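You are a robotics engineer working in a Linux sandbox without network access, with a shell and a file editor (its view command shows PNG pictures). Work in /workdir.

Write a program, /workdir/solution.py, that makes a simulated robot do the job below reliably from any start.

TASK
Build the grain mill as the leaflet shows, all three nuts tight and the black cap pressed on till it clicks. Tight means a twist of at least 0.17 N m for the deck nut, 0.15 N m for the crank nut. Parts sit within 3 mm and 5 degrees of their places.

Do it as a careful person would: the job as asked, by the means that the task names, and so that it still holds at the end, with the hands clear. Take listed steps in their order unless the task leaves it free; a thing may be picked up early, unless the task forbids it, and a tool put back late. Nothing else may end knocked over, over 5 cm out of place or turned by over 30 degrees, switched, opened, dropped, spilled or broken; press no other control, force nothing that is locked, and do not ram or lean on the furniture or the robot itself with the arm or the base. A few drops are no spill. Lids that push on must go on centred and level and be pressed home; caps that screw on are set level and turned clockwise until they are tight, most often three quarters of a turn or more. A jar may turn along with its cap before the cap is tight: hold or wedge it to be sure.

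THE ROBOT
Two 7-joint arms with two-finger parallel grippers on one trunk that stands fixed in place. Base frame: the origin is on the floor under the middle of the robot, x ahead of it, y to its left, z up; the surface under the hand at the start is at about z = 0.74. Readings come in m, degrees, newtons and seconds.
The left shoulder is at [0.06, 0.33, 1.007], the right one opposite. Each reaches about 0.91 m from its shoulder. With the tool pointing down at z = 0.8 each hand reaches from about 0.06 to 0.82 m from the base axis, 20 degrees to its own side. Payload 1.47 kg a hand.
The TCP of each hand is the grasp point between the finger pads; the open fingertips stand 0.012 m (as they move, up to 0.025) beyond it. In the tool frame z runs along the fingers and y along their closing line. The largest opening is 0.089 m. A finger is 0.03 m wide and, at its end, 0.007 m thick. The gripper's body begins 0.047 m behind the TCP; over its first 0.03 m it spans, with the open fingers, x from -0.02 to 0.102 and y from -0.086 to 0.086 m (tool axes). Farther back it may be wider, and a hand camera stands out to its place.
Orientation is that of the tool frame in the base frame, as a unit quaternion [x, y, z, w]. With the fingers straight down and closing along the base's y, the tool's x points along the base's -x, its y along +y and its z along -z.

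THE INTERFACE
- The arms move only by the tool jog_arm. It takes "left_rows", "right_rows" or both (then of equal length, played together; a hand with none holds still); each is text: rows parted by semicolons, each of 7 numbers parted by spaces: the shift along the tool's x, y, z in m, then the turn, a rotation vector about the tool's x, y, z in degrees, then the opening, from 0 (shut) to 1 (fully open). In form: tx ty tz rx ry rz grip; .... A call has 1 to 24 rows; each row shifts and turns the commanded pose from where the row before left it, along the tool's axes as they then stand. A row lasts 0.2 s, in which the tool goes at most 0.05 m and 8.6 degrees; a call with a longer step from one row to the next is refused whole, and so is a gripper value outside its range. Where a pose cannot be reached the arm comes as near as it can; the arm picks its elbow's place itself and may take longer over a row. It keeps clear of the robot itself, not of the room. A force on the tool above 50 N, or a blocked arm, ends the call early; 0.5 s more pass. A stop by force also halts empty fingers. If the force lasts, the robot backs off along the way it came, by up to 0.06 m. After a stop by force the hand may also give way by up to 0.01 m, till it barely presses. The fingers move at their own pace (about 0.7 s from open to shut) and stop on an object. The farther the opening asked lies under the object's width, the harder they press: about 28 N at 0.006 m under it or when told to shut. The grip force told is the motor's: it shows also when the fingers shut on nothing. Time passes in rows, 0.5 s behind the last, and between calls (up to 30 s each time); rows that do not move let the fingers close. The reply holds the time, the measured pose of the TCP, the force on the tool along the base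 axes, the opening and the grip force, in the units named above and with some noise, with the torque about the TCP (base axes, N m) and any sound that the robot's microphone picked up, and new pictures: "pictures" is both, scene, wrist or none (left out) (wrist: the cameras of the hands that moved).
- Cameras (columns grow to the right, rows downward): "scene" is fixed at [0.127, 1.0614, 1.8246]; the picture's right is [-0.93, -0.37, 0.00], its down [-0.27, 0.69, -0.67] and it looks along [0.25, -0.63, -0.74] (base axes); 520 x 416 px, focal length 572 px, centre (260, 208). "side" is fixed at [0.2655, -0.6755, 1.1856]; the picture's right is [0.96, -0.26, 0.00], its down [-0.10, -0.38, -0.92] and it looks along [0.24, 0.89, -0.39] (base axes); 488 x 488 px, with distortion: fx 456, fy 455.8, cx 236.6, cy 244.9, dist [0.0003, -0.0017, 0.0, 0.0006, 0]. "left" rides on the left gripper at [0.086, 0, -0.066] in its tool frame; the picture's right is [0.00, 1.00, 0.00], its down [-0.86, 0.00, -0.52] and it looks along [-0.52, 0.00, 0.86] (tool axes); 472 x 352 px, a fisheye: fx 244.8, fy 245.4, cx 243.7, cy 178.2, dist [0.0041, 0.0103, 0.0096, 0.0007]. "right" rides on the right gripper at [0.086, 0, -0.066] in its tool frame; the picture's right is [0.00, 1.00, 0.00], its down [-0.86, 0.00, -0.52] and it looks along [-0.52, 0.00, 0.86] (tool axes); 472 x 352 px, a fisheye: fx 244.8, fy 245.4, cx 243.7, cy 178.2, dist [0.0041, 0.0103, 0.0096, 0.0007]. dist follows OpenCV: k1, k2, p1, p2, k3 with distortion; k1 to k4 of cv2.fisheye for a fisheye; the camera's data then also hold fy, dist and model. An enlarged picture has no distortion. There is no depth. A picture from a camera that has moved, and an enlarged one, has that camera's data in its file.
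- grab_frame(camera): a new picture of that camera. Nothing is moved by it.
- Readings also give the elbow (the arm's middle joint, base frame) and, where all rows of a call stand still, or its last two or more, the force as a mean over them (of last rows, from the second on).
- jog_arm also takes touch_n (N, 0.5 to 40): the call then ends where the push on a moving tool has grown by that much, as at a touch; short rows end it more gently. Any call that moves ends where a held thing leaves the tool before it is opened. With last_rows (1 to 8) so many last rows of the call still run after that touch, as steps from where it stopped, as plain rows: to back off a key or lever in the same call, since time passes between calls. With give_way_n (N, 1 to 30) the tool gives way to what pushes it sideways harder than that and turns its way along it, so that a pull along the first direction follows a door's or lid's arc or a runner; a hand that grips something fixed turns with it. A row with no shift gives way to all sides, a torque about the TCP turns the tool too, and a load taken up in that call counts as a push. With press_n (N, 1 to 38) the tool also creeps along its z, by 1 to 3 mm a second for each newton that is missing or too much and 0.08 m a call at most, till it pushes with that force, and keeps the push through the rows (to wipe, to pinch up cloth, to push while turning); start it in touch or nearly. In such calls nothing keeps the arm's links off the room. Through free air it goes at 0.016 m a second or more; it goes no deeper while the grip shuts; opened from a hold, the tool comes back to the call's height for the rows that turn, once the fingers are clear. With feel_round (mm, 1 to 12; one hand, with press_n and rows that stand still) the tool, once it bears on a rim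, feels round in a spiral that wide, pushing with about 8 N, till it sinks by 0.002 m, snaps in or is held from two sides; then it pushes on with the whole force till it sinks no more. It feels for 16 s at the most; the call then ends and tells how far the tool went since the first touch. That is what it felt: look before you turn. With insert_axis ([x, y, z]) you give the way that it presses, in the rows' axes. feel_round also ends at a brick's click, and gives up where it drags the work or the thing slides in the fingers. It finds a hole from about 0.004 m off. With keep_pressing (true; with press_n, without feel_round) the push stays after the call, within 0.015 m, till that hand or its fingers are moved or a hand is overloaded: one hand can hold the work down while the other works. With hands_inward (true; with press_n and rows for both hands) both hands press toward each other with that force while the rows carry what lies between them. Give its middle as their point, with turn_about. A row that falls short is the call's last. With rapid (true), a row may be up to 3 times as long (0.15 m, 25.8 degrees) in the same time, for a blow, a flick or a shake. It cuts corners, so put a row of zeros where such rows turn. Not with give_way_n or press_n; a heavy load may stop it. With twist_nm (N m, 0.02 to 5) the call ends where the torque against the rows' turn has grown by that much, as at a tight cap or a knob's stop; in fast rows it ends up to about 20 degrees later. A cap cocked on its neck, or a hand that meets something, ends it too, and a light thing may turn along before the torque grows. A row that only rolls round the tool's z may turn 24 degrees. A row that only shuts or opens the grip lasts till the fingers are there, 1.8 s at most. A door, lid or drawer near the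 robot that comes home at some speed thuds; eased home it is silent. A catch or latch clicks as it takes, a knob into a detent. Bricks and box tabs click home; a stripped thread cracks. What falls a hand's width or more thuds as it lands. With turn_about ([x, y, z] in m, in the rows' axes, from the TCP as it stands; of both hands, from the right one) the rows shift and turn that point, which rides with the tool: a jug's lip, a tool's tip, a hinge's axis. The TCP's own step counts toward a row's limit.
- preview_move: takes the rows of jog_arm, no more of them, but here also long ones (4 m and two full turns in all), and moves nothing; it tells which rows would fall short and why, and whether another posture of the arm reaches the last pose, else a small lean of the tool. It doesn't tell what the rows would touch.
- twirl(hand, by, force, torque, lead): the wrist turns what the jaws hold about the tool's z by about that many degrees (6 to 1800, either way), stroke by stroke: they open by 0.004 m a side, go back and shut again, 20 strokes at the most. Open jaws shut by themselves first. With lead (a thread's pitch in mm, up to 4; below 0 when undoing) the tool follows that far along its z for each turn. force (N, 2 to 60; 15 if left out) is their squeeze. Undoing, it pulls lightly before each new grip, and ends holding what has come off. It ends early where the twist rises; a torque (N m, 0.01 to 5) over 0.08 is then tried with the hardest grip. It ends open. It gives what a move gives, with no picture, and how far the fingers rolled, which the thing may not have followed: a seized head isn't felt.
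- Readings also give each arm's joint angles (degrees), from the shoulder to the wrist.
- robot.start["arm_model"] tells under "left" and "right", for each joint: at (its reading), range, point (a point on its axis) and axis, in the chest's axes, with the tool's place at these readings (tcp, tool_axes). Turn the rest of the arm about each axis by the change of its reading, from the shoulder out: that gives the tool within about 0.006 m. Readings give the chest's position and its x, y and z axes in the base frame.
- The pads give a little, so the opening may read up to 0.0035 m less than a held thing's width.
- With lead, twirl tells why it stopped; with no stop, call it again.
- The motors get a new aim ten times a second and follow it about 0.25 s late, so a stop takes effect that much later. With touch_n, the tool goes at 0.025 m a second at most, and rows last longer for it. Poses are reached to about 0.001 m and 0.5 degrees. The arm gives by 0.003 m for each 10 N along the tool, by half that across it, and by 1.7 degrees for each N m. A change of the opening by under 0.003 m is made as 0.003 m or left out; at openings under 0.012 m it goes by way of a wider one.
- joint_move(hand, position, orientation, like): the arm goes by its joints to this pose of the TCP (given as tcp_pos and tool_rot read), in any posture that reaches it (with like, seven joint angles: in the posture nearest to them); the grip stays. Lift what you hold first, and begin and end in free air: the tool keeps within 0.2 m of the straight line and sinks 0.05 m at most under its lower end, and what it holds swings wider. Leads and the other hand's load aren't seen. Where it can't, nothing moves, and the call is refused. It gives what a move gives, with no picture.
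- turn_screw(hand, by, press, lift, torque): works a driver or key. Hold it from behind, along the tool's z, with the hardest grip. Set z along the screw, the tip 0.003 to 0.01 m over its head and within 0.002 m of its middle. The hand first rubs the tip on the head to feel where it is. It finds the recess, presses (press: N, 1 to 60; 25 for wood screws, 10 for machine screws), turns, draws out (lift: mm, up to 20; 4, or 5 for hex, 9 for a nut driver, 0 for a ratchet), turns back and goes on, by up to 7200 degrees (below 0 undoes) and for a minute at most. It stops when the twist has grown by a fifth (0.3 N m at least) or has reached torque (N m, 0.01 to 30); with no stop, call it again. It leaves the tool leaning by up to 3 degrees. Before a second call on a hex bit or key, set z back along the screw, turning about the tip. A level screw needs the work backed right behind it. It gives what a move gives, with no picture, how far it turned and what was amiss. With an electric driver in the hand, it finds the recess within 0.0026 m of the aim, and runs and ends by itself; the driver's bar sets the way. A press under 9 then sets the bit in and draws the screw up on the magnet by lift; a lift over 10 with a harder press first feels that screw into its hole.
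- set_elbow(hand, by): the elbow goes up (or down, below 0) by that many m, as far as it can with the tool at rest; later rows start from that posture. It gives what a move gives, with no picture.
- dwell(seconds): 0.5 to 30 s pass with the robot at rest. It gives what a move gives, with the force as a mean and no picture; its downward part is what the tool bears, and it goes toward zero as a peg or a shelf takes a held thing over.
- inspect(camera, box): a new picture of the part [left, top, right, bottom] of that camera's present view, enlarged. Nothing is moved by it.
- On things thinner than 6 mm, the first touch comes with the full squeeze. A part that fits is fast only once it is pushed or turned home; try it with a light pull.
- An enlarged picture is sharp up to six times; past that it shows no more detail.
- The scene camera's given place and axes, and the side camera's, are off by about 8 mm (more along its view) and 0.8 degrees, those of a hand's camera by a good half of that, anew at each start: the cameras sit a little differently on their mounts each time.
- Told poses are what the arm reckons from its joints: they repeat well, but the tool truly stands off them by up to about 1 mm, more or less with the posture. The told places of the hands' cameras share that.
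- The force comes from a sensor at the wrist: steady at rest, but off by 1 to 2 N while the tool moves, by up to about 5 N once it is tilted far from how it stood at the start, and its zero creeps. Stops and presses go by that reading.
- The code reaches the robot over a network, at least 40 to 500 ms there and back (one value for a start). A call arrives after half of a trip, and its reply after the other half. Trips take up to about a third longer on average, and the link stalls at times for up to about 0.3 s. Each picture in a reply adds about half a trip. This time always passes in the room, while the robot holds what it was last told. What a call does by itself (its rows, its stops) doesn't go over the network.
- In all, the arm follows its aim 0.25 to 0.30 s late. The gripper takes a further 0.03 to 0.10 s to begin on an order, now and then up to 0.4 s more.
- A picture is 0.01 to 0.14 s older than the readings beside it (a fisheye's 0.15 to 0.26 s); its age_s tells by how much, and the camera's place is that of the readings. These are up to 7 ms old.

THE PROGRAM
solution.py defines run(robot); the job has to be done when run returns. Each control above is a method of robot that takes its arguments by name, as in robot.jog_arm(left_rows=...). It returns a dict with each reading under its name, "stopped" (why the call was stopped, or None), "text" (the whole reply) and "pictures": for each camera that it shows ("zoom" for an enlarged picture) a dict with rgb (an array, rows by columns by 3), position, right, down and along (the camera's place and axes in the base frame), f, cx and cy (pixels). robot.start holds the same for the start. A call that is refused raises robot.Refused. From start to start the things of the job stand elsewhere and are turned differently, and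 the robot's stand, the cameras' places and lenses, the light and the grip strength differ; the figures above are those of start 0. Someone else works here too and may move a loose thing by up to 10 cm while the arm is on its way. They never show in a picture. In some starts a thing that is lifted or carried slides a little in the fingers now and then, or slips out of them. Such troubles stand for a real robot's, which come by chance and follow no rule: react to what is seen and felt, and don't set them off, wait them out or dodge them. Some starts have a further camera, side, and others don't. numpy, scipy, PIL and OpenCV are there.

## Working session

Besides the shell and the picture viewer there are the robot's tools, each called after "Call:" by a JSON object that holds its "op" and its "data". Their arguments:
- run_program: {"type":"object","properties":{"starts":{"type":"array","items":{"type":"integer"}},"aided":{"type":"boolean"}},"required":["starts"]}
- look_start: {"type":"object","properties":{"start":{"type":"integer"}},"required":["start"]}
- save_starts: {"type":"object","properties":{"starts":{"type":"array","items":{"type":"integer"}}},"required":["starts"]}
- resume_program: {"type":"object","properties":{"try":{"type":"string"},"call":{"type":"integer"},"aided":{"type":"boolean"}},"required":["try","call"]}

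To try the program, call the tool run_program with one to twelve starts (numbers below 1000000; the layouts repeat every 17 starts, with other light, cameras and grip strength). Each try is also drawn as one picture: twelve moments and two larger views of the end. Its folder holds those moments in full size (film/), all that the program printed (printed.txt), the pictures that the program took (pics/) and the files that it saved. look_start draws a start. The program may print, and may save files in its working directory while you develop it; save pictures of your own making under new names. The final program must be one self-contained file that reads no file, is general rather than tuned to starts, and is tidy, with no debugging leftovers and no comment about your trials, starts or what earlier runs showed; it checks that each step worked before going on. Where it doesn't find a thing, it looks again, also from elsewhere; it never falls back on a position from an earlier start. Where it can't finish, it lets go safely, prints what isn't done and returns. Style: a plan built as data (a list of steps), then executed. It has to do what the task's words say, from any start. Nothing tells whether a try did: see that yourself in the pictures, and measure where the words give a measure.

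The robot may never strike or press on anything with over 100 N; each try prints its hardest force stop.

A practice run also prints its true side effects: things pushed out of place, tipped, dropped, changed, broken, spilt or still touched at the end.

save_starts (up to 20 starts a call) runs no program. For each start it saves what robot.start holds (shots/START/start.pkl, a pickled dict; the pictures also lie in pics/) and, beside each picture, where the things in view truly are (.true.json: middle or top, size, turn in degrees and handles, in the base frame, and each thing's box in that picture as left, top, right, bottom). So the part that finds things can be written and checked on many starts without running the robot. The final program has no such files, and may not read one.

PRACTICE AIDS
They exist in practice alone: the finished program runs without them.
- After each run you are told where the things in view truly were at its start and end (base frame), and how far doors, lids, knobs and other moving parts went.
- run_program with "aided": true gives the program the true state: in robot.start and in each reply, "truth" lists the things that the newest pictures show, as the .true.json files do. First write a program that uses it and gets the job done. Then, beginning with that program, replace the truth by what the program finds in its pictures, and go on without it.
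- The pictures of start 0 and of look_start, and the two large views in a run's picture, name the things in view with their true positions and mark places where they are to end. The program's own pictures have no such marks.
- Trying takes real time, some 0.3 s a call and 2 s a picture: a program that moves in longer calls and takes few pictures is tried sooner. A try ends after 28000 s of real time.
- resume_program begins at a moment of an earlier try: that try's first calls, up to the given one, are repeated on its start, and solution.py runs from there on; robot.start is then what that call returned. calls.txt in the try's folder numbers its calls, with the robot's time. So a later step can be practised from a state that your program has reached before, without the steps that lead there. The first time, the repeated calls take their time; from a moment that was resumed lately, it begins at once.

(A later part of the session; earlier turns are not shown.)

View /workdir/v/m.png

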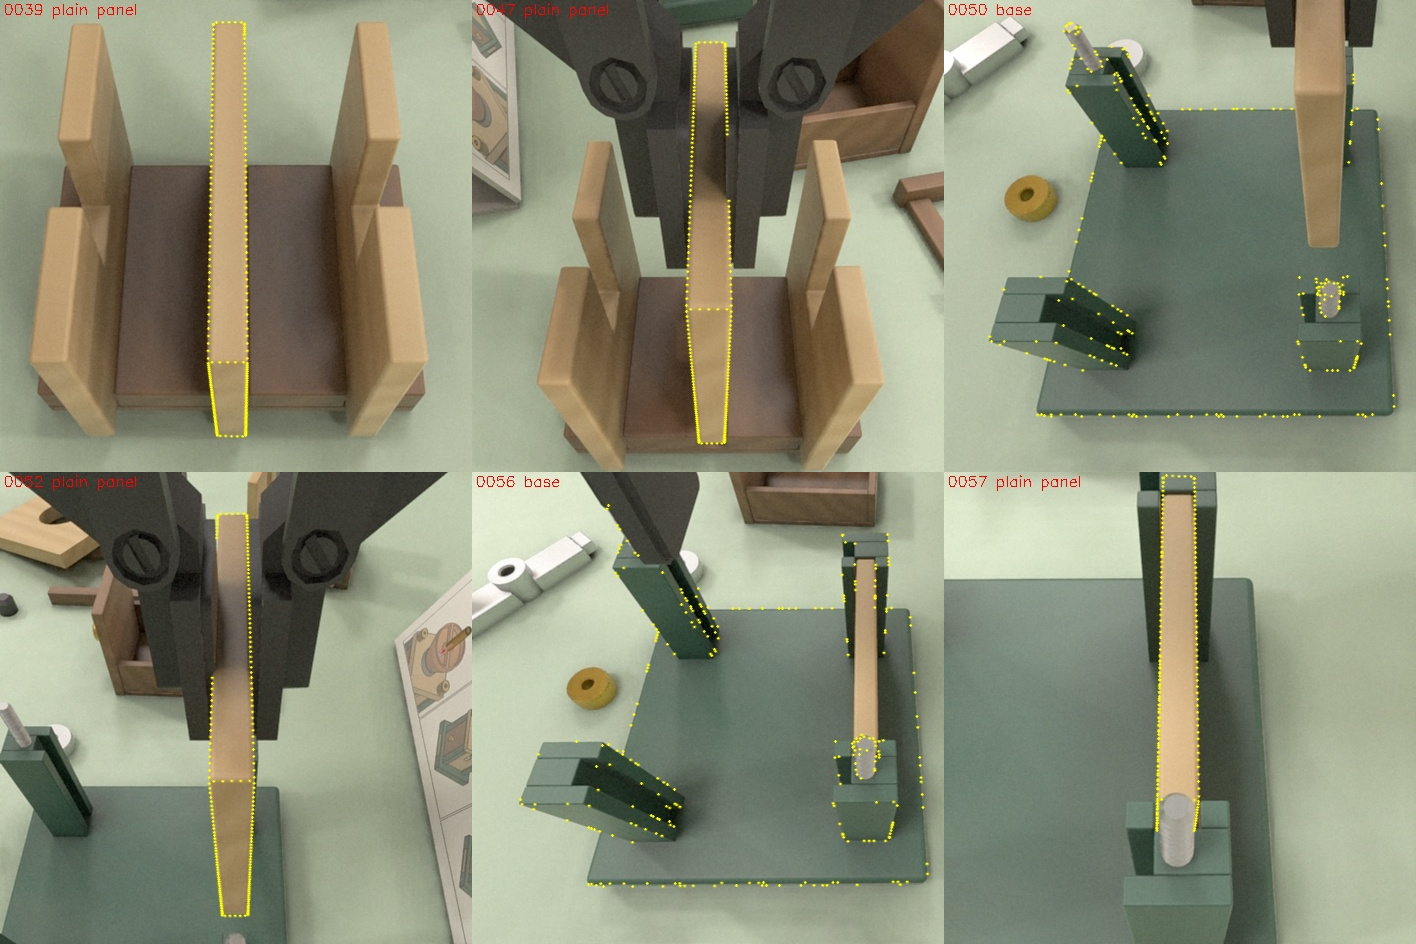

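```bash
cd /workdir && wc -l src/*.py && cat src/a_geometry.py src/b_parts.py
```

```text
  220 src/a_geometry.py
  108 src/b_parts.py
  216 src/c_vision.py
  142 src/d_find.py
  189 src/e_arm.py
   88 src/f_plan.py
  168 src/g_bench.py
  253 src/h_work.py
 1384 total
import functools
import itertools
import math
from dataclasses import dataclass, field

import cv2
import numpy as np
from scipy.spatial.transform import Rotation

# ----------------------------------------------------------------------------
# Poses (4 x 4 matrices) and solid shapes
# ----------------------------------------------------------------------------

UP = np.array([0.0, 0.0, 1.0])


def frame(position=(0, 0, 0), turn=(0, 0, 0)):
    """The pose with this position and this rotation vector (degrees)."""
    pose = np.eye(4)
    pose[:3, :3] = cv2.Rodrigues(np.radians(np.asarray(turn, float)))[0]
    pose[:3, 3] = position
    return pose


def shift(x=0.0, y=0.0, z=0.0):
    return frame((x, y, z))


def spin(x=0.0, y=0.0, z=0.0):
    return frame(turn=(x, y, z))


def moved(pose, by):
    """The pose shifted along the base axes."""
    return frame(by) @ pose


def inverse(pose):
    out = np.eye(4)
    out[:3, :3] = pose[:3, :3].T
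    out[:3, 3] = -pose[:3, :3].T @ pose[:3, 3]
    return out


def apply(pose, points):
    return np.asarray(points, float) @ pose[:3, :3].T + pose[:3, 3]


def rotation_vector(pose):
    return Rotation.from_matrix(pose[:3, :3]).as_rotvec(degrees=True)


def heading(pose):
    return math.degrees(math.atan2(pose[1, 0], pose[0, 0]))


def tilt(pose):
    return math.degrees(math.acos(np.clip(pose[2, 2], -1, 1)))


def wrap(angle, period=360.0):
    return (angle + period / 2) % period - period / 2


def norm(vectors):
    return np.sqrt(np.sum(np.square(vectors), axis=-1))


def unit(vectors):
    return vectors / np.maximum(norm(vectors), 1e-9)[..., None]


def samples(count):
    """Evenly spread fractions between 0 and 1."""
    count = max(int(count), 1)
    return (np.arange(count) + 0.5) / count


class Box:
    """An axis-parallel box; each side is a range, or a half width about 0."""

    def __init__(self, x, y, z):
        spans = np.array([(-s, s) if np.isscalar(s) else sorted(s) for s in (x, y, z)], float)
        self.low, self.high = spans.T

    def distance(self, points):
        over = np.abs(points - (self.low + self.high) / 2) - (self.high - self.low) / 2
        return np.maximum(np.maximum(over[..., 0], over[..., 1]), over[..., 2])

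    def creases(self, pitch):
        for axis in range(3):
            along = np.eye(3)[axis]
            length = self.high[axis] - self.low[axis]
            for corner in itertools.product(*zip(self.low, self.high)):
                if corner[axis] == self.low[axis]:
                    points = corner + np.outer(samples(length / pitch + 0.137) * length, along)
                    yield points, np.tile(along, (len(points), 1))

    def outlines(self, eye, pitch):
        return ()


class Cone:
    """A cylinder or cut cone along z, from radius r0 at z0 to radius r1 at z1."""

    def __init__(self, z0, z1, r0, r1=None, x=0.0, y=0.0):
        self.z0, self.z1, self.r0, self.r1 = z0, z1, r0, r0 if r1 is None else r1
        self.x, self.y = x, y
        self.slope = (self.r1 - r0) / (z1 - z0)
        wide = max(r0, self.r1)
        self.low, self.high = np.array([x - wide, y - wide, z0]), np.array([x + wide, y + wide, z1])

    def radius(self, z):
        return self.r0 + self.slope * (z - self.z0)

    def distance(self, points):
        z = points[..., 2]
        out = np.hypot(points[..., 0] - self.x, points[..., 1] - self.y) - self.radius(z)
        return np.maximum(out / math.hypot(1, self.slope), np.maximum(self.z0 - z, z - self.z1))

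    def creases(self, pitch):
        for z, r in ((self.z0, self.r0), (self.z1, self.r1)):
            angle = 2 * np.pi * samples(max(32, 2 * np.pi * r / pitch))
            cos, sin, zero = np.cos(angle), np.sin(angle), np.zeros(len(angle))
            yield np.stack([self.x + r * cos, self.y + r * sin, z + zero], 1), np.stack([-sin, cos, zero], 1)

    def outlines(self, eye, pitch):
        """The two lines along which the mantle turns away from the eye."""
        away = math.hypot(eye[0] - self.x, eye[1] - self.y)
        if abs(self.radius(eye[2])) >= away:
            return
        z = self.z0 + (self.z1 - self.z0) * samples((self.z1 - self.z0) / pitch + 0.137)
        for side in (-1, 1):
            angle = math.atan2(eye[1] - self.y, eye[0] - self.x) + side * math.acos(self.radius(eye[2]) / away)
            cos, sin = math.cos(angle), math.sin(angle)
            points = np.stack([self.x + self.radius(z) * cos, self.y + self.radius(z) * sin, z], 1)
            yield points, np.tile(unit(np.array([self.slope * cos, self.slope * sin, 1])), (len(z), 1))


def lathe(*profile, x=0.0, y=0.0):
    """The cones of a turned profile, given as (z, radius) from the bottom up."""
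    return [Cone(z0, z1, r0, r1, x, y) for (z0, r0), (z1, r1) in zip(profile, profile[1:]) if z1 > z0]


def bore(z0, z1, radius, chamfer=0.0, x=0.0, y=0.0):
    """A round hole right through, with a chamfer at both mouths."""
    mouth = radius + chamfer
    return [Cone(z0 - 9, z1 + 9, radius, radius, x, y),
            *lathe((z0, mouth), (z0 + chamfer, radius), (z1 - chamfer, radius), (z1, mouth), x=x, y=y)]


def square_hole(z0, z1, half):
    return [Box(half, half, (z0 - 9, z1 + 9)), Box(half, half, (z0, z1))]


class Shape:
    """Solids less hollows, plus inserts that stand in the hollows, less holes through it all."""

    def __init__(self, solids, hollows=(), inserts=(), holes=(), pitch=1.5):
        self.solids, self.hollows, self.inserts, self.holes = map(list, (solids, hollows, inserts, holes))
        self.pitch = pitch
        self.low = np.min([s.low for s in self.solids + self.inserts], 0)
        self.high = np.max([s.high for s in self.solids + self.inserts], 0)
        self.middle = (self.low + self.high) / 2
        self.radius = float(norm(self.high - self.middle))
        self.corners = np.array(list(itertools.product(*zip(self.low, self.high))))
        self.crease_points, self.crease_tangents = self._real_creases()
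        self.sparse = self.crease_points[np.unique(np.round(self.crease_points / 3), axis=0, return_index=True)[1]]

    def distance(self, points, reach=10.0):
        """Roughly the signed distance to the surface; right up to reach."""
        out = np.full(points.shape[:-1], float(reach))
        near = np.all((points > self.low - reach) & (points < self.high + reach), -1)
        if near.any():
            close = points[near]
            value = np.min([s.distance(close) for s in self.solids], 0)
            for hollow in self.hollows:
                value = np.maximum(value, -hollow.distance(close))
            for insert in self.inserts:
                value = np.minimum(value, insert.distance(close))
            for hole in self.holes:
                value = np.maximum(value, -hole.distance(close))
            out[near] = np.minimum(value, reach)
        return out

    def _real_creases(self):
        """The pieces' edges, without those that are buried or lie in a flat face."""
        pieces = self.solids + self.hollows + self.inserts + self.holes
        lines = [line for piece in pieces for line in piece.creases(self.pitch)]
        points, tangents = (np.concatenate(part) for part in zip(*lines))
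        first = np.unique(np.round(points * 4), axis=0, return_index=True)[1]
        points, tangents = points[first], tangents[first]
        across = unit(np.cross(tangents, [0.31, 0.53, 0.79]))
        angle = 2 * np.pi * samples(24)[:, None, None]
        ring = points + 0.25 * (np.cos(angle) * across + np.sin(angle) * np.cross(tangents, across))
        filled = np.sum(self.distance(ring) < 1e-6, 0)
        keep = (filled > 1) & (filled < 23) & (np.abs(filled - 12) > 1)
        return points[keep], tangents[keep]

    def edges(self, eye):
        """Points and tangents of all creases, and of the outlines as seen from the eye."""
        lines = [(self.crease_points, self.crease_tangents)]
        for solid in self.solids + self.inserts:
            for points, tangents in solid.outlines(eye, self.pitch):
                on_surface = np.abs(self.distance(points)) < 0.1
                lines.append((points[on_surface], tangents[on_surface]))
        return tuple(np.concatenate(part) for part in zip(*lines))


def clearance(body, others, reach=12.0):
    """The least gap between a body and others, all given as (shape, pose); reach at the most."""
    shape, pose = body
    least = reach
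    for other, other_pose in others:
        between = inverse(pose) @ other_pose
        box = apply(between, other.corners)
        if np.all(box.min(0) < shape.high + reach) and np.all(box.max(0) > shape.low - reach):
            least = min(least, shape.distance(apply(between, other.sparse), reach).min(),
                        other.distance(apply(inverse(between), shape.sparse), reach).min())
    return least


# ----------------------------------------------------------------------------
# The kit and the gripper, in millimetres. A part's origin is in its underside.
# ----------------------------------------------------------------------------

def base_shape():
    """Plate, grooved posts and studs; the drawer's side is -y."""
    z = (17, 93)
    solids = [Box(74.7, 74.7, (0, 17))]
    for s in (-1, 1):
        inner, groove, outer = (38.1 * s, 43.6 * s), (43.6 * s, 52.5 * s), (52.5 * s, 58 * s)
        solids += [Box(inner, (-58, -38.1), z), Box(groove, (-58, -43.6), z), Box(outer, (-58, -38.1), z),
                   Box(inner, (38.1, 43.6), z), Box(outer, (38.1, 43.6), z),
                   Box((43.6 * s, 58 * s), (43.6, 52.5), z), Box((38.1 * s, 58 * s), (52.5, 58), z),
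                   *lathe((93, 3), (116, 3), (117, 2), x=48 * s, y=48 * s)]
    return Shape(solids, pitch=2.0)


def panel_boxes(notched, y=0.0, z=0.0):
    faces = (y - 3.9, y + 3.9)
    if not notched:
        return [Box(42.8, faces, (z, z + 73.8))]
    return [Box(8.55, faces, (z, z + 38.4))] + [Box((8.55 * s, 42.8 * s), faces, (z, z + 73.8)) for s in (-1, 1)]


def bridge_shape():
    solids = [Cone(0, 19.9, 11)]
    for s in (-1, 1):
        solids += [Box((8.5 * s, 43.3 * s), 10.55, (0, 11.5)), Box((43.3 * s, 51.7 * s), 7.55, (3.9, 11.5))]
    return Shape(solids, [Cone(2, 29, 4.3), Cone(18.9, 19.9, 4.3, 5.3)], pitch=1.2)


def hopper_shape():
    return Shape(lathe((0, 20), (7.2, 20), (36.2, 47), (44, 47)),
                 lathe((0, 17.2), (7.2, 17.2), (36.2, 43.5), (44, 43.5))
                 + [Cone(-20, 70, 17.1), Cone(22, 70, 30.5), Cone(31, 70, 38.5), Cone(36.3, 70, 43.4)],
                 [Cone(36, 44, 13.5)] + [Box((12 * s, 45 * s), 4, (39, 44)) for s in (-1, 1)], bore(36, 44, 9.35, 1.0))


def nut_shape(height, radius):
    return Shape([Cone(0, height, radius), Cone(1.2, height - 1.2, radius + 0.3)], bore(0, height, 3.4, 0.65), pitch=0.7)


SHAPES = {
    'base': base_shape(),
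    'plain panel': Shape(panel_boxes(False)),
    'notched panel': Shape(panel_boxes(True)),
    'drawer': Shape([Box(36.5, (-41, -33.3), (0, 71.8)), Box(36, (-33.3, 56.7), (0, 29.4)), Box(5, (-56.3, -41), (19, 29))],
                    [Box(31.2, (-33.3, 52), (3.7, 29.4)), Box(31.2, (-33.3, 52), (3.7, 40))]),
    'bridge': bridge_shape(),
    'spindle': Shape([Cone(0, 18, 4), Cone(18, 21, 8), Box(3.88, 3.88, (21, 109.5)),
                      *lathe((109.5, 2.9), (121, 2.9), (122, 2))], pitch=1.0),
    'gap ring': Shape([Cone(0, 7, 10.5)], bore(0, 7, 6.08, 0.7), pitch=0.7),
    'cone burr': Shape([Cone(0, 21, 17.5, 11.05)], square_hole(0, 21, 4.45), pitch=0.7),
    'deck': Shape([Box(59.9, 59.9, (0, 11.9))],
                  bore(0, 11.9, 24.4) + bore(0, 11.9, 3.55, x=48, y=48) + bore(0, 11.9, 3.55, x=-48, y=-48)),
    'ring burr': Shape(lathe((0, 23.45), (18, 23.45), (18, 29), (27, 29)),
                       lathe((-9, 18.8), (0, 18.8), (12, 16.8), (18, 16.8), (18, 21), (26, 21), (27, 22), (36, 22))
                       + [Cone(-20, 50, 16.7), Cone(18.1, 50, 20.9)],
                       pitch=1.0),
    'deck nut': nut_shape(12, 10.95),
    'hopper': hopper_shape(),
    'sleeve': Shape([Cone(0, 50, 8.95)], bore(0, 50, 6.03, 0.7), pitch=0.8),
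    'crank': Shape([Cone(0, 12, 11.2), Box((9, 66), 5.85, (1.8, 9.8)), Cone(0, 12, 8.9, x=72.3),
                    *lathe((12, 3.47), (51.3, 3.47), (52, 2.8), x=72.3)], square_hole(0, 12, 4.45), pitch=1.0),
    'crank nut': nut_shape(11, 12.45),
    'crank grip': Shape(lathe((0, 9), (8, 12.5), (22, 12.5), (30, 9)), bore(0, 30, 3.8, 0.8), pitch=0.8),
    'cap': Shape(lathe((0, 8), (11, 8), (14, 5)), pitch=0.6),
    'rack': Shape([Box(34.8, (y0, y1), (0, 19.2)) for y0, y1 in ((-52, -40.5), (-31.5, -4.5), (4.5, 31.5), (40.5, 52))]
                  + [Box(34.8, 52, (0, 6))]),
    'stand': Shape([Cone(0, 20, 24)], [Cone(5, 29, 4.4)], pitch=1.0),
}
RACK_SLOTS = (-36, 0, 36)
SHAPES['loaded rack'] = Shape(SHAPES['rack'].solids + [box for y in RACK_SLOTS for box in panel_boxes(y != 0, y, 6)], pitch=2.5)

FULL_OPENING = 89.0
PAD_HALF_WIDTH = 16.0


def finger_reach(opening):
    """How far the fingertips stand beyond the TCP: they swing on 55 mm links."""
    return math.sqrt(55 ** 2 - (35.5 - (FULL_OPENING - opening) / 2) ** 2) - 29.7


@functools.lru_cache(maxsize=None)
def finger_shape(opening):
    tip, face = finger_reach(opening), opening / 2
    solids = []
    for s in (-1, 1):
        def across(y0, y1):
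            return (face + y0) * s, (face + y1) * s
        solids += [Box(PAD_HALF_WIDTH, across(0, 6.8), (tip - 41.5, tip)),
                   Box(9.5, across(6.8, 12.3), (tip - 41.5, tip - 7.5)),
                   Box(14, across(2.5, 19), (tip - 62, tip - 41.5)),
                   Box(11, across(19, 33), (tip - 72, tip - 47)),
                   Box(8, (45 * s, (62 + 0.3 * opening) * s), (tip - 100, tip - 57)),
                   Box(15, (12 * s, (face + 14) * s), (-52, tip - 56))]
    return Shape(solids, pitch=3.0)


HAND_BODY = Shape([Box(25, 51, (-80, -47)), Box(32, 49, (-115, -80)), Box(39, 44, (-160, -115)), Box(50, 50, (-270, -160)),
                   Box((-57, -32), 17, (-124, -81)), Box((74, 110), 14, (-94, -58)),
                   Box((55, 84), 7, (-113, -82)), Box((32, 55), 7, (-132, -102))], pitch=4.0)


def hand_bodies(tool, opening):
    return [(finger_shape(round(opening)), tool), (HAND_BODY, tool)]
```

```bash
cd /workdir && cat src/c_vision.py src/d_find.py
```

```text
# ----------------------------------------------------------------------------
# Pictures, and fitting a shape's edges to them
# ----------------------------------------------------------------------------

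RAY_STEPS = np.concatenate([np.arange(0.6, 6, 0.9), np.arange(6, 40, 2.0), np.arange(40, 150, 3.5)])


def told_pose(picture):
    pose = frame(1000 * np.asarray(picture['position']))
    pose[:3, :3] = Rotation.from_matrix(np.stack([picture[axis] for axis in ('right', 'down', 'along')], 1)).as_matrix()
    return pose


class View:
    """An enlarged picture of a hand camera."""

    def __init__(self, picture, mount_error, tool, opening):
        self.told = told_pose(picture)
        self.pose = self.told @ mount_error
        self.tool, self.opening = tool, opening
        self.focal = float(picture['f'])
        self.centre = np.array([picture['cx'], picture['cy']], float) - 0.5
        self.rgb = picture['rgb']
        self.size = np.array(self.rgb.shape[1::-1])
        tones = cv2.GaussianBlur(np.sqrt(self.rgb.astype(np.float32) + 6), (0, 0), 1.0)
        self.slopes = [cv2.Sobel(tones, cv2.CV_32F, *order, scale=1 / 8) for order in ((1, 0), (0, 1))]
        self.noise = max(float(np.percentile(norm(self.slopes[0][::3, ::3]), 35)), 0.006)
        self._edge_maps = {}

    def pixels(self, in_camera):
        return in_camera[..., :2] / np.maximum(in_camera[..., 2:], 1.0) * self.focal + self.centre

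    def project(self, points):
        return self.pixels(apply(inverse(self.pose), points))

    def shows(self, pixels, border=2):
        return np.all((pixels > border) & (pixels < self.size - 1 - border), -1)

    def on_level(self, pixels, z):
        """Where the rays through these pixels meet the level z."""
        flat = (np.asarray(pixels, float) - self.centre) / self.focal
        rays = np.concatenate([flat, np.ones(flat.shape[:-1] + (1,))], -1) @ self.pose[:3, :3].T
        return self.pose[:3, 3] + rays * ((z - self.pose[2, 3]) / np.minimum(rays[..., 2:], -1e-3))

    def strength(self, pixels, normals):
        """How sharply the picture changes along the normals, in units of its noise; pixels are n x m x 2."""
        x, y = np.ascontiguousarray(np.moveaxis(pixels, -1, 0), np.float32)
        gx, gy = (cv2.remap(slope, x, y, cv2.INTER_LINEAR) for slope in self.slopes)
        nx, ny = normals[:, 0, None, None], normals[:, 1, None, None]
        return np.maximum(norm(gx * nx + gy * ny) - 0.5 * norm(gx * ny - gy * nx), 0) / self.noise

    def edge_maps(self, slack):
        """For eight directions of the normal, how clear an edge lies within so many pixels (0 to 1)."""
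        if not self._edge_maps:
            angle = np.pi * np.arange(8) / 8
            gx, gy = self.slopes
            maps = []
            for nx, ny in zip(np.cos(angle).astype(np.float32), np.sin(angle).astype(np.float32)):
                power = np.maximum(norm(gx * nx + gy * ny) - 0.5 * norm(gx * ny - gy * nx), 0) / self.noise
                power = np.maximum(power - cv2.blur(power, (9, 9)) * 0.7 - 1, 0)
                maps.append(power / (power + 4))
            self._edge_maps[0] = np.array(maps)
        if slack not in self._edge_maps:
            disc = cv2.getStructuringElement(cv2.MORPH_ELLIPSE, (2 * slack + 1,) * 2)
            self._edge_maps[slack] = np.array([cv2.GaussianBlur(cv2.dilate(m, disc), (0, 0), 0.3 + slack / 2)
                                               for m in self._edge_maps[0]])
        return self._edge_maps[slack]

    def scale(self, point):
        """Millimetres a pixel at that point."""
        return float(apply(inverse(self.pose), point)[2]) / self.focal

    def edges_across(self, pixels, normals, reach):
        """Offsets and weights of the picture's edges along each normal."""
        offsets = np.arange(-math.ceil(reach) - 2, math.ceil(reach) + 3, dtype=float)
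        power = self.strength(pixels[:, None] + offsets[None, :, None] * normals[:, None], normals)
        before, here, after = power[:, :-2], power[:, 1:-1], power[:, 2:]
        peak = (here >= before) & (here > after) & (here > 2.5)
        where = offsets[1:-1] + np.where(peak, 0.5 * (after - before) / np.maximum(2 * here - before - after, 1e-6), 0)
        rival = cv2.dilate(here, np.ones((1, 9), np.uint8))
        return where, peak * here ** 2 / (here ** 2 + 0.5 * rival ** 2 + 40) * 1.5


def hidden(points, eye, bodies):
    """Which points cannot be seen from the eye for the bodies, given as (shape, pose)."""
    rays = unit(eye - points)
    out = np.zeros(len(points), bool)
    for shape, pose in bodies:
        local = inverse(pose)
        start, along = apply(local, points), rays @ local[:3, :3].T
        with np.errstate(divide='ignore', invalid='ignore'):
            sides = np.stack([(shape.low - start) / along, (shape.high - start) / along])
        enter, leave = np.maximum(np.nanmax(sides.min(0), 1), 0), np.nanmin(sides.max(0), 1)
        test = np.flatnonzero((leave > enter + 0.3) & (enter < norm(eye - points) - 25) & ~out)
        if len(test):
            steps = enter[test, None] + RAY_STEPS[RAY_STEPS < (leave - enter)[test].max() + 1]
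            probes = start[test, None] + steps[..., None] * along[test, None]
            out[test] = np.any(shape.distance(probes, 0.01) < -0.05, 1)
    return out


def visible_edges(shape, pose, view, bodies=(), most=1400):
    """Edge points and tangents (in the shape's frame) that the view can see, and the length that each stands for."""
    eye = view.pose[:3, 3]
    points, tangents = shape.edges(apply(inverse(pose), eye))
    keep = np.flatnonzero(view.shows(view.project(apply(pose, points))))
    length = shape.pitch * max(len(keep) / most, 1)
    keep = np.random.default_rng(0).permutation(keep)[:most]
    bodies = [(shape, pose), (finger_shape(round(view.opening)), view.tool), *bodies]
    keep = keep[~hidden(apply(pose, points[keep]), eye, bodies)]
    return points[keep], tangents[keep], length


def edge_pixels(view, pose, points, tangents):
    """Pixels and unit normals of a shape's edge points."""
    pixels = view.project(apply(pose, points))
    along = unit(view.project(apply(pose, points + 0.2 * tangents)) - pixels)
    return pixels, np.stack([-along[:, 1], along[:, 0]], 1)


def nudged(pose, change):
    """The pose shifted by change[:3] and turned about its own origin by change[3:], both in base axes."""
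    out = frame(turn=change[3:]) @ pose
    out[:3, 3] = pose[:3, 3] + change[:3]
    return out


def change_between(pose, other):
    return np.concatenate([other[:3, 3] - pose[:3, 3], rotation_vector(other @ inverse(pose))])


def belief(spread, axes=np.eye(4), pivot=(0, 0, 0)):
    """The information matrix of a pose known to these spreads of shift and turn, along these axes.

    The pivot is the point, from the pose's origin, that the spreads of shift hold for."""
    lever = np.eye(6)
    lever[:3, 3:] = np.radians(np.cross(np.eye(3), pivot)).T
    to_axes = np.kron(np.eye(2), axes[:3, :3].T) @ lever
    return to_axes.T @ np.diag(1 / np.square(spread)) @ to_axes


def grid(radius, step, axes=np.eye(4)[:3, :2]):
    """Shifts that cover a disc in the plane of two axes."""
    line = np.arange(-math.floor(radius / step), math.floor(radius / step) + 1) * step
    flat = np.stack(np.meshgrid(line, line), -1).reshape(-1, 2)
    return flat[norm(flat) <= radius] @ axes.T


def best_shift(shape, pose, view, shifts, slack, bodies=()):
    """The shifted pose whose edges lie best on the picture's, and how well (0 to 1)."""
    points, tangents, _ = visible_edges(shape, pose, view, bodies, most=400)
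    if len(points) < 12:
        return pose, 0.0
    _, normals = edge_pixels(view, pose, points, tangents)
    direction = np.round(np.arctan2(normals[:, 1], normals[:, 0]) / np.pi * 8).astype(int) % 8
    pixels = np.clip(np.round(view.project(apply(pose, points) + shifts[:, None])).astype(int), 0, view.size - 1)
    scores = view.edge_maps(slack)[direction, pixels[..., 1], pixels[..., 0]].mean(1)
    return moved(pose, shifts[np.argmax(scores)]), float(scores.max())


@dataclass
class Fit:
    pose: np.ndarray
    information: np.ndarray
    support: float
    length: float


def fit_edges(shape, pose, view, prior, bodies=(), widths=(4, 3, 2, 1.5, 1, 1), anchor=None):
    """Moves the shape till its edges lie on the picture's. The prior draws it toward the anchor pose."""
    anchor = pose if anchor is None else anchor
    information, support, seen_from = np.zeros((6, 6)), np.zeros(1), None
    for width in widths:
        if seen_from is None or norm(apply(pose, shape.corners) - seen_from).max() > 1.0:
            seen_from = apply(pose, shape.corners)
            points, tangents, length = visible_edges(shape, pose, view, bodies)
        if len(points) < 12:
            return Fit(pose, information, 0.0, 0.0)
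        pixels, normals = edge_pixels(view, pose, points, tangents)
        offsets, weights = view.edges_across(pixels, normals, 3 * width + 1)
        scale = view.scale(apply(pose, shape.middle))
        weights = weights * np.exp(-0.5 * (offsets / math.hypot(width, 0.08 / scale)) ** 2)
        mass = weights.sum(1)
        misses, support = (weights * offsets).sum(1) / np.maximum(mass, 1e-9), mass / (mass + 0.3)
        placed = apply(pose, points)
        depth = apply(inverse(view.pose), placed)[:, 2:]
        lens = np.column_stack([normals * view.focal, -np.sum(normals * (pixels - view.centre), 1)])
        push = lens / depth @ view.pose[:3, :3].T
        slopes = np.hstack([push, np.radians(np.cross(placed - pose[:3, 3], push))])
        trust = support * length / 8 / (0.4 ** 2 + (0.1 / scale) ** 2)
        information = slopes.T @ (slopes * trust[:, None])
        pull = slopes.T @ (trust * misses) + prior @ change_between(pose, anchor)
        pose = nudged(pose, np.linalg.solve(information + prior, pull))
    return Fit(pose, information, float(support.mean()), len(points) * length)


def solve_mount(views, fits, pose):
    """The camera's error on its mount and a thing's pose, from fits of that thing in views from several sides."""
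    priors = np.concatenate([[4.0] * 3, [0.5] * 3, [30, 30, 0.5, 0.1, 0.1, 10]])
    arm_scatter = np.diag(np.square([0.35] * 3 + [0.06] * 3))
    unknowns = np.zeros(12)

    def misses(values):
        error, placed = frame(values[:3], values[3:6]), nudged(pose, values[6:])
        return [change_between(fit.pose, view.pose @ inverse(view.told @ error) @ placed) for view, fit in zip(views, fits)]

    weights = [np.linalg.inv(np.linalg.inv(fit.information + 1e-6 * np.eye(6)) + arm_scatter) for fit in fits]
    for _ in range(3):
        here = np.array(misses(unknowns))
        slopes = np.stack([(misses(unknowns + 0.01 * axis) - here) / 0.01 for axis in np.eye(12)], -1)
        matrix = np.diag(priors ** -2.0) + sum(s.T @ w @ s for s, w in zip(slopes, weights))
        pull = unknowns / priors ** 2 + sum(s.T @ w @ m for s, w, m in zip(slopes, weights, here))
        unknowns -= np.linalg.solve(matrix, pull)
    return frame(unknowns[:3], unknowns[3:6]), nudged(pose, unknowns[6:]), np.array(misses(unknowns))


# ----------------------------------------------------------------------------
# Finding things on the table
# ----------------------------------------------------------------------------

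TABLE = 740.0

# Brightness, redness and blueness as log ratios to the table's: means, then spreads.
PAINTS = {
    'table': ((-0.1, 0.0, 0.0), (0.3, 0.02, 0.022)),
    'light wood': ((-0.45, 0.31, -0.19), (0.35, 0.04, 0.04)),
    'dark wood': ((-1.05, 0.35, -0.09), (0.35, 0.06, 0.07)),
    'green': ((-0.75, -0.13, 0.04), (0.25, 0.045, 0.04)),
    'steel': ((-0.1, 0.1, 0.14), (0.4, 0.035, 0.04)),
    'iron': ((-0.7, 0.05, 0.13), (0.3, 0.04, 0.06)),
    'black': ((-1.3, 0.06, 0.14), (0.3, 0.06, 0.07)),
    'brass': ((-0.35, 0.26, -0.58), (0.5, 0.1, 0.14)),
    'copper': ((-1.1, 0.8, -0.47), (0.4, 0.16, 0.16)),
    'red': ((-0.9, 0.8, 0.05), (0.3, 0.2, 0.06)),
}

# Each thing's paint, and the least turn about its axis that leaves its look the same (0: round).
LOOKS = {
    'base': ('green', 360), 'loaded rack': ('light wood', 180), 'drawer': ('dark wood', 360),
    'bridge': ('steel', 180), 'stand': ('dark wood', 0), 'gap ring': ('red', 0), 'cone burr': ('iron', 90),
    'deck': ('light wood', 180), 'ring burr': ('iron', 0), 'deck nut': ('brass', 0), 'hopper': ('copper', 180),
    'sleeve': ('brass', 0), 'crank': ('green', 360), 'crank nut': ('steel', 0), 'crank grip': ('dark wood', 0),
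    'cap': ('black', 0),
}

STOCK = {kind: 2 if kind == 'deck nut' else 1 for kind in LOOKS if kind != 'base'}
MADE_OF = {
    'loaded rack': [('rack', (0, 0, 0))] + [('notched panel' if y else 'plain panel', (0, y, 6)) for y in RACK_SLOTS],
    'stand': [('stand', (0, 0, 0)), ('spindle', (0, 0, 5))],
}

STANDING = belief([8, 8, 0.5, 0.1, 0.1, 5])
PROPPED = belief([8, 8, 8, 6, 6, 5])


def paint_masks(view):
    """For each paint, which pixels may show it."""
    logs = np.log(cv2.GaussianBlur(view.rgb.astype(np.float32), (0, 0), 0.9) + 8)
    tints = np.stack([logs[..., 1], logs[..., 0] - logs[..., 1], logs[..., 2] - logs[..., 1]], -1)
    some = tints[::4, ::4].reshape(-1, 3)
    green = some[(some[:, 1] < -0.03) & (some[:, 2] < 0.05) & (some[:, 0] > np.percentile(some[:, 0], 30))]
    tints -= np.median(green if len(green) else some, 0)
    off = {name: norm((tints - np.float32(mean)) / np.float32(spread)) for name, (mean, spread) in PAINTS.items()}
    return {name: (far < 3.2) & (far <= off['table']) for name, far in off.items()}


def blobs(mask, least, most):
    """The pixels of each patch of the mask whose area lies between these."""
    mask = cv2.morphologyEx(mask.astype(np.uint8), cv2.MORPH_OPEN, np.ones((2, 2), np.uint8))
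    count, labels, stats, _ = cv2.connectedComponentsWithStats(cv2.morphologyEx(mask, cv2.MORPH_CLOSE, np.ones((3, 3))))
    return [np.argwhere(labels == i)[:, ::-1] for i in range(1, count) if least <= stats[i, cv2.CC_STAT_AREA] <= most]


def square_headings(view, blob):
    """The two headings, short of a quarter turn, along or across which most of a patch's edges run."""
    near = np.zeros(view.size[::-1], np.uint8)
    near[blob[:, 1], blob[:, 0]] = 1
    rows, columns = np.nonzero(cv2.dilate(near, np.ones((5, 5))))
    gx, gy = (slope[rows, columns] for slope in view.slopes)
    xx, xy, yy = np.sum(gx * gx, 1), np.sum(gx * gy, 1), np.sum(gy * gy, 1)
    across = 0.5 * np.arctan2(2 * xy, xx - yy)
    pixels = np.stack([columns, rows], 1)
    run = view.on_level(pixels + np.stack([-np.sin(across), np.cos(across)], 1), TABLE) - view.on_level(pixels, TABLE)
    votes = np.bincount(np.round(np.degrees(np.arctan2(run[:, 1], run[:, 0]))).astype(int) % 90, np.sqrt(xx + yy), 90)
    votes = sum(np.roll(votes, step) * (3 - abs(step)) for step in range(-2, 3))
    first = int(np.argmax(votes))
    return first, int(np.argmax(votes * (np.abs(wrap(np.arange(90) - first, 90)) > 8)))


def match(shape, pose, view, bodies=()):
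    """How well the shape's edges lie on the picture's (0 to 1)."""
    return best_shift(shape, pose, view, np.zeros((1, 3)), 1, bodies)[1]


def patch_of(view, pixels):
    """The convex patch round these pixels, as a mask."""
    hull = cv2.convexHull(np.round(pixels).astype(np.int32))
    return cv2.fillConvexPoly(np.zeros(view.size[::-1], np.uint8), hull, 1)


def bare_share(patch, masks):
    """How much of a band round the patch is bare table."""
    band = cv2.dilate(patch, np.ones((11, 11))) > cv2.dilate(patch, np.ones((5, 5)))
    return masks['table'][band].mean() if band.any() else 0.0


@dataclass
class Sighting:
    kind: str
    pose: np.ndarray
    score: float


def sightings(kind, view, masks):
    """Each place where the view seems to show this kind of thing standing on the table."""
    shape, (paint, period) = SHAPES[kind], LOOKS[kind]
    scale = view.scale(view.on_level(view.centre, TABLE))
    extent = (shape.high - shape.low) / scale
    footprint = extent[0] * extent[1]
    slack = 1 + int(shape.radius / scale > 30) + int(shape.radius / scale > 70)
    found = []
    for blob in blobs(masks[paint], 0.15 * footprint, 2.5 * footprint + extent[0] * extent[2]):
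        middle = view.on_level(blob.mean(0), TABLE + shape.middle[2])
        if not view.shows(blob.mean(0), 0.4 * shape.radius / scale) or bare_share(patch_of(view, blob), masks) < 0.15:
            continue
        turns = [first + quarter for first in square_headings(view, blob) for quarter in range(0, period, 90)] or [0]
        tries = [best_shift(shape, frame(middle, (0, 0, turn)) @ frame(-shape.middle), view,
                            grid(5 + 0.4 * shape.radius, slack * scale), slack) for turn in turns]
        for pose, score in sorted(tries, key=lambda entry: -entry[1])[:4]:
            if score > 0.35:
                pose = fit_edges(shape, pose, view, PROPPED if kind == 'deck' else STANDING,
                                 widths=(slack + 1,) * 2 * slack + (1.5, 1, 1)).pose
                outline = view.project(apply(pose, shape.sparse))
                patch = patch_of(view, outline)
                painted = masks[paint][patch > 0].mean() if patch.any() else 0.0
                score = match(shape, pose, view) * math.sqrt(painted * view.shows(outline).mean()) * bare_share(patch, masks)
                found.append(Sighting(kind, pose, score))
    return found


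def overlap(one, other):
    """Whether two things, given as (shape, pose), cannot both be there."""
    gap = norm((apply(one[1], one[0].middle) - apply(other[1], other[0].middle))[:2])
    return gap < 10 or clearance(one, [other]) < -2.5


def leaflets(view, masks):
    """A slab, as (shape, pose), for each leaflet in view. They lean back from a foot that faces the robot."""
    scale = view.scale(view.on_level(view.centre, TABLE))
    slabs = []
    for blob in blobs(masks['steel'], 4000 / scale ** 2, np.inf):
        x, y, _ = view.on_level(blob, TABLE).T
        foot = np.percentile(x, 0.5)
        sides = np.percentile(y[x < foot + 25], (0.5, 99.5)) + (-10, 10)
        slabs.append((Shape([Box((0, 60), sides, (0, 290))], pitch=12), frame((foot, 0, TABLE), (0, 25, 0))))
    return slabs
```

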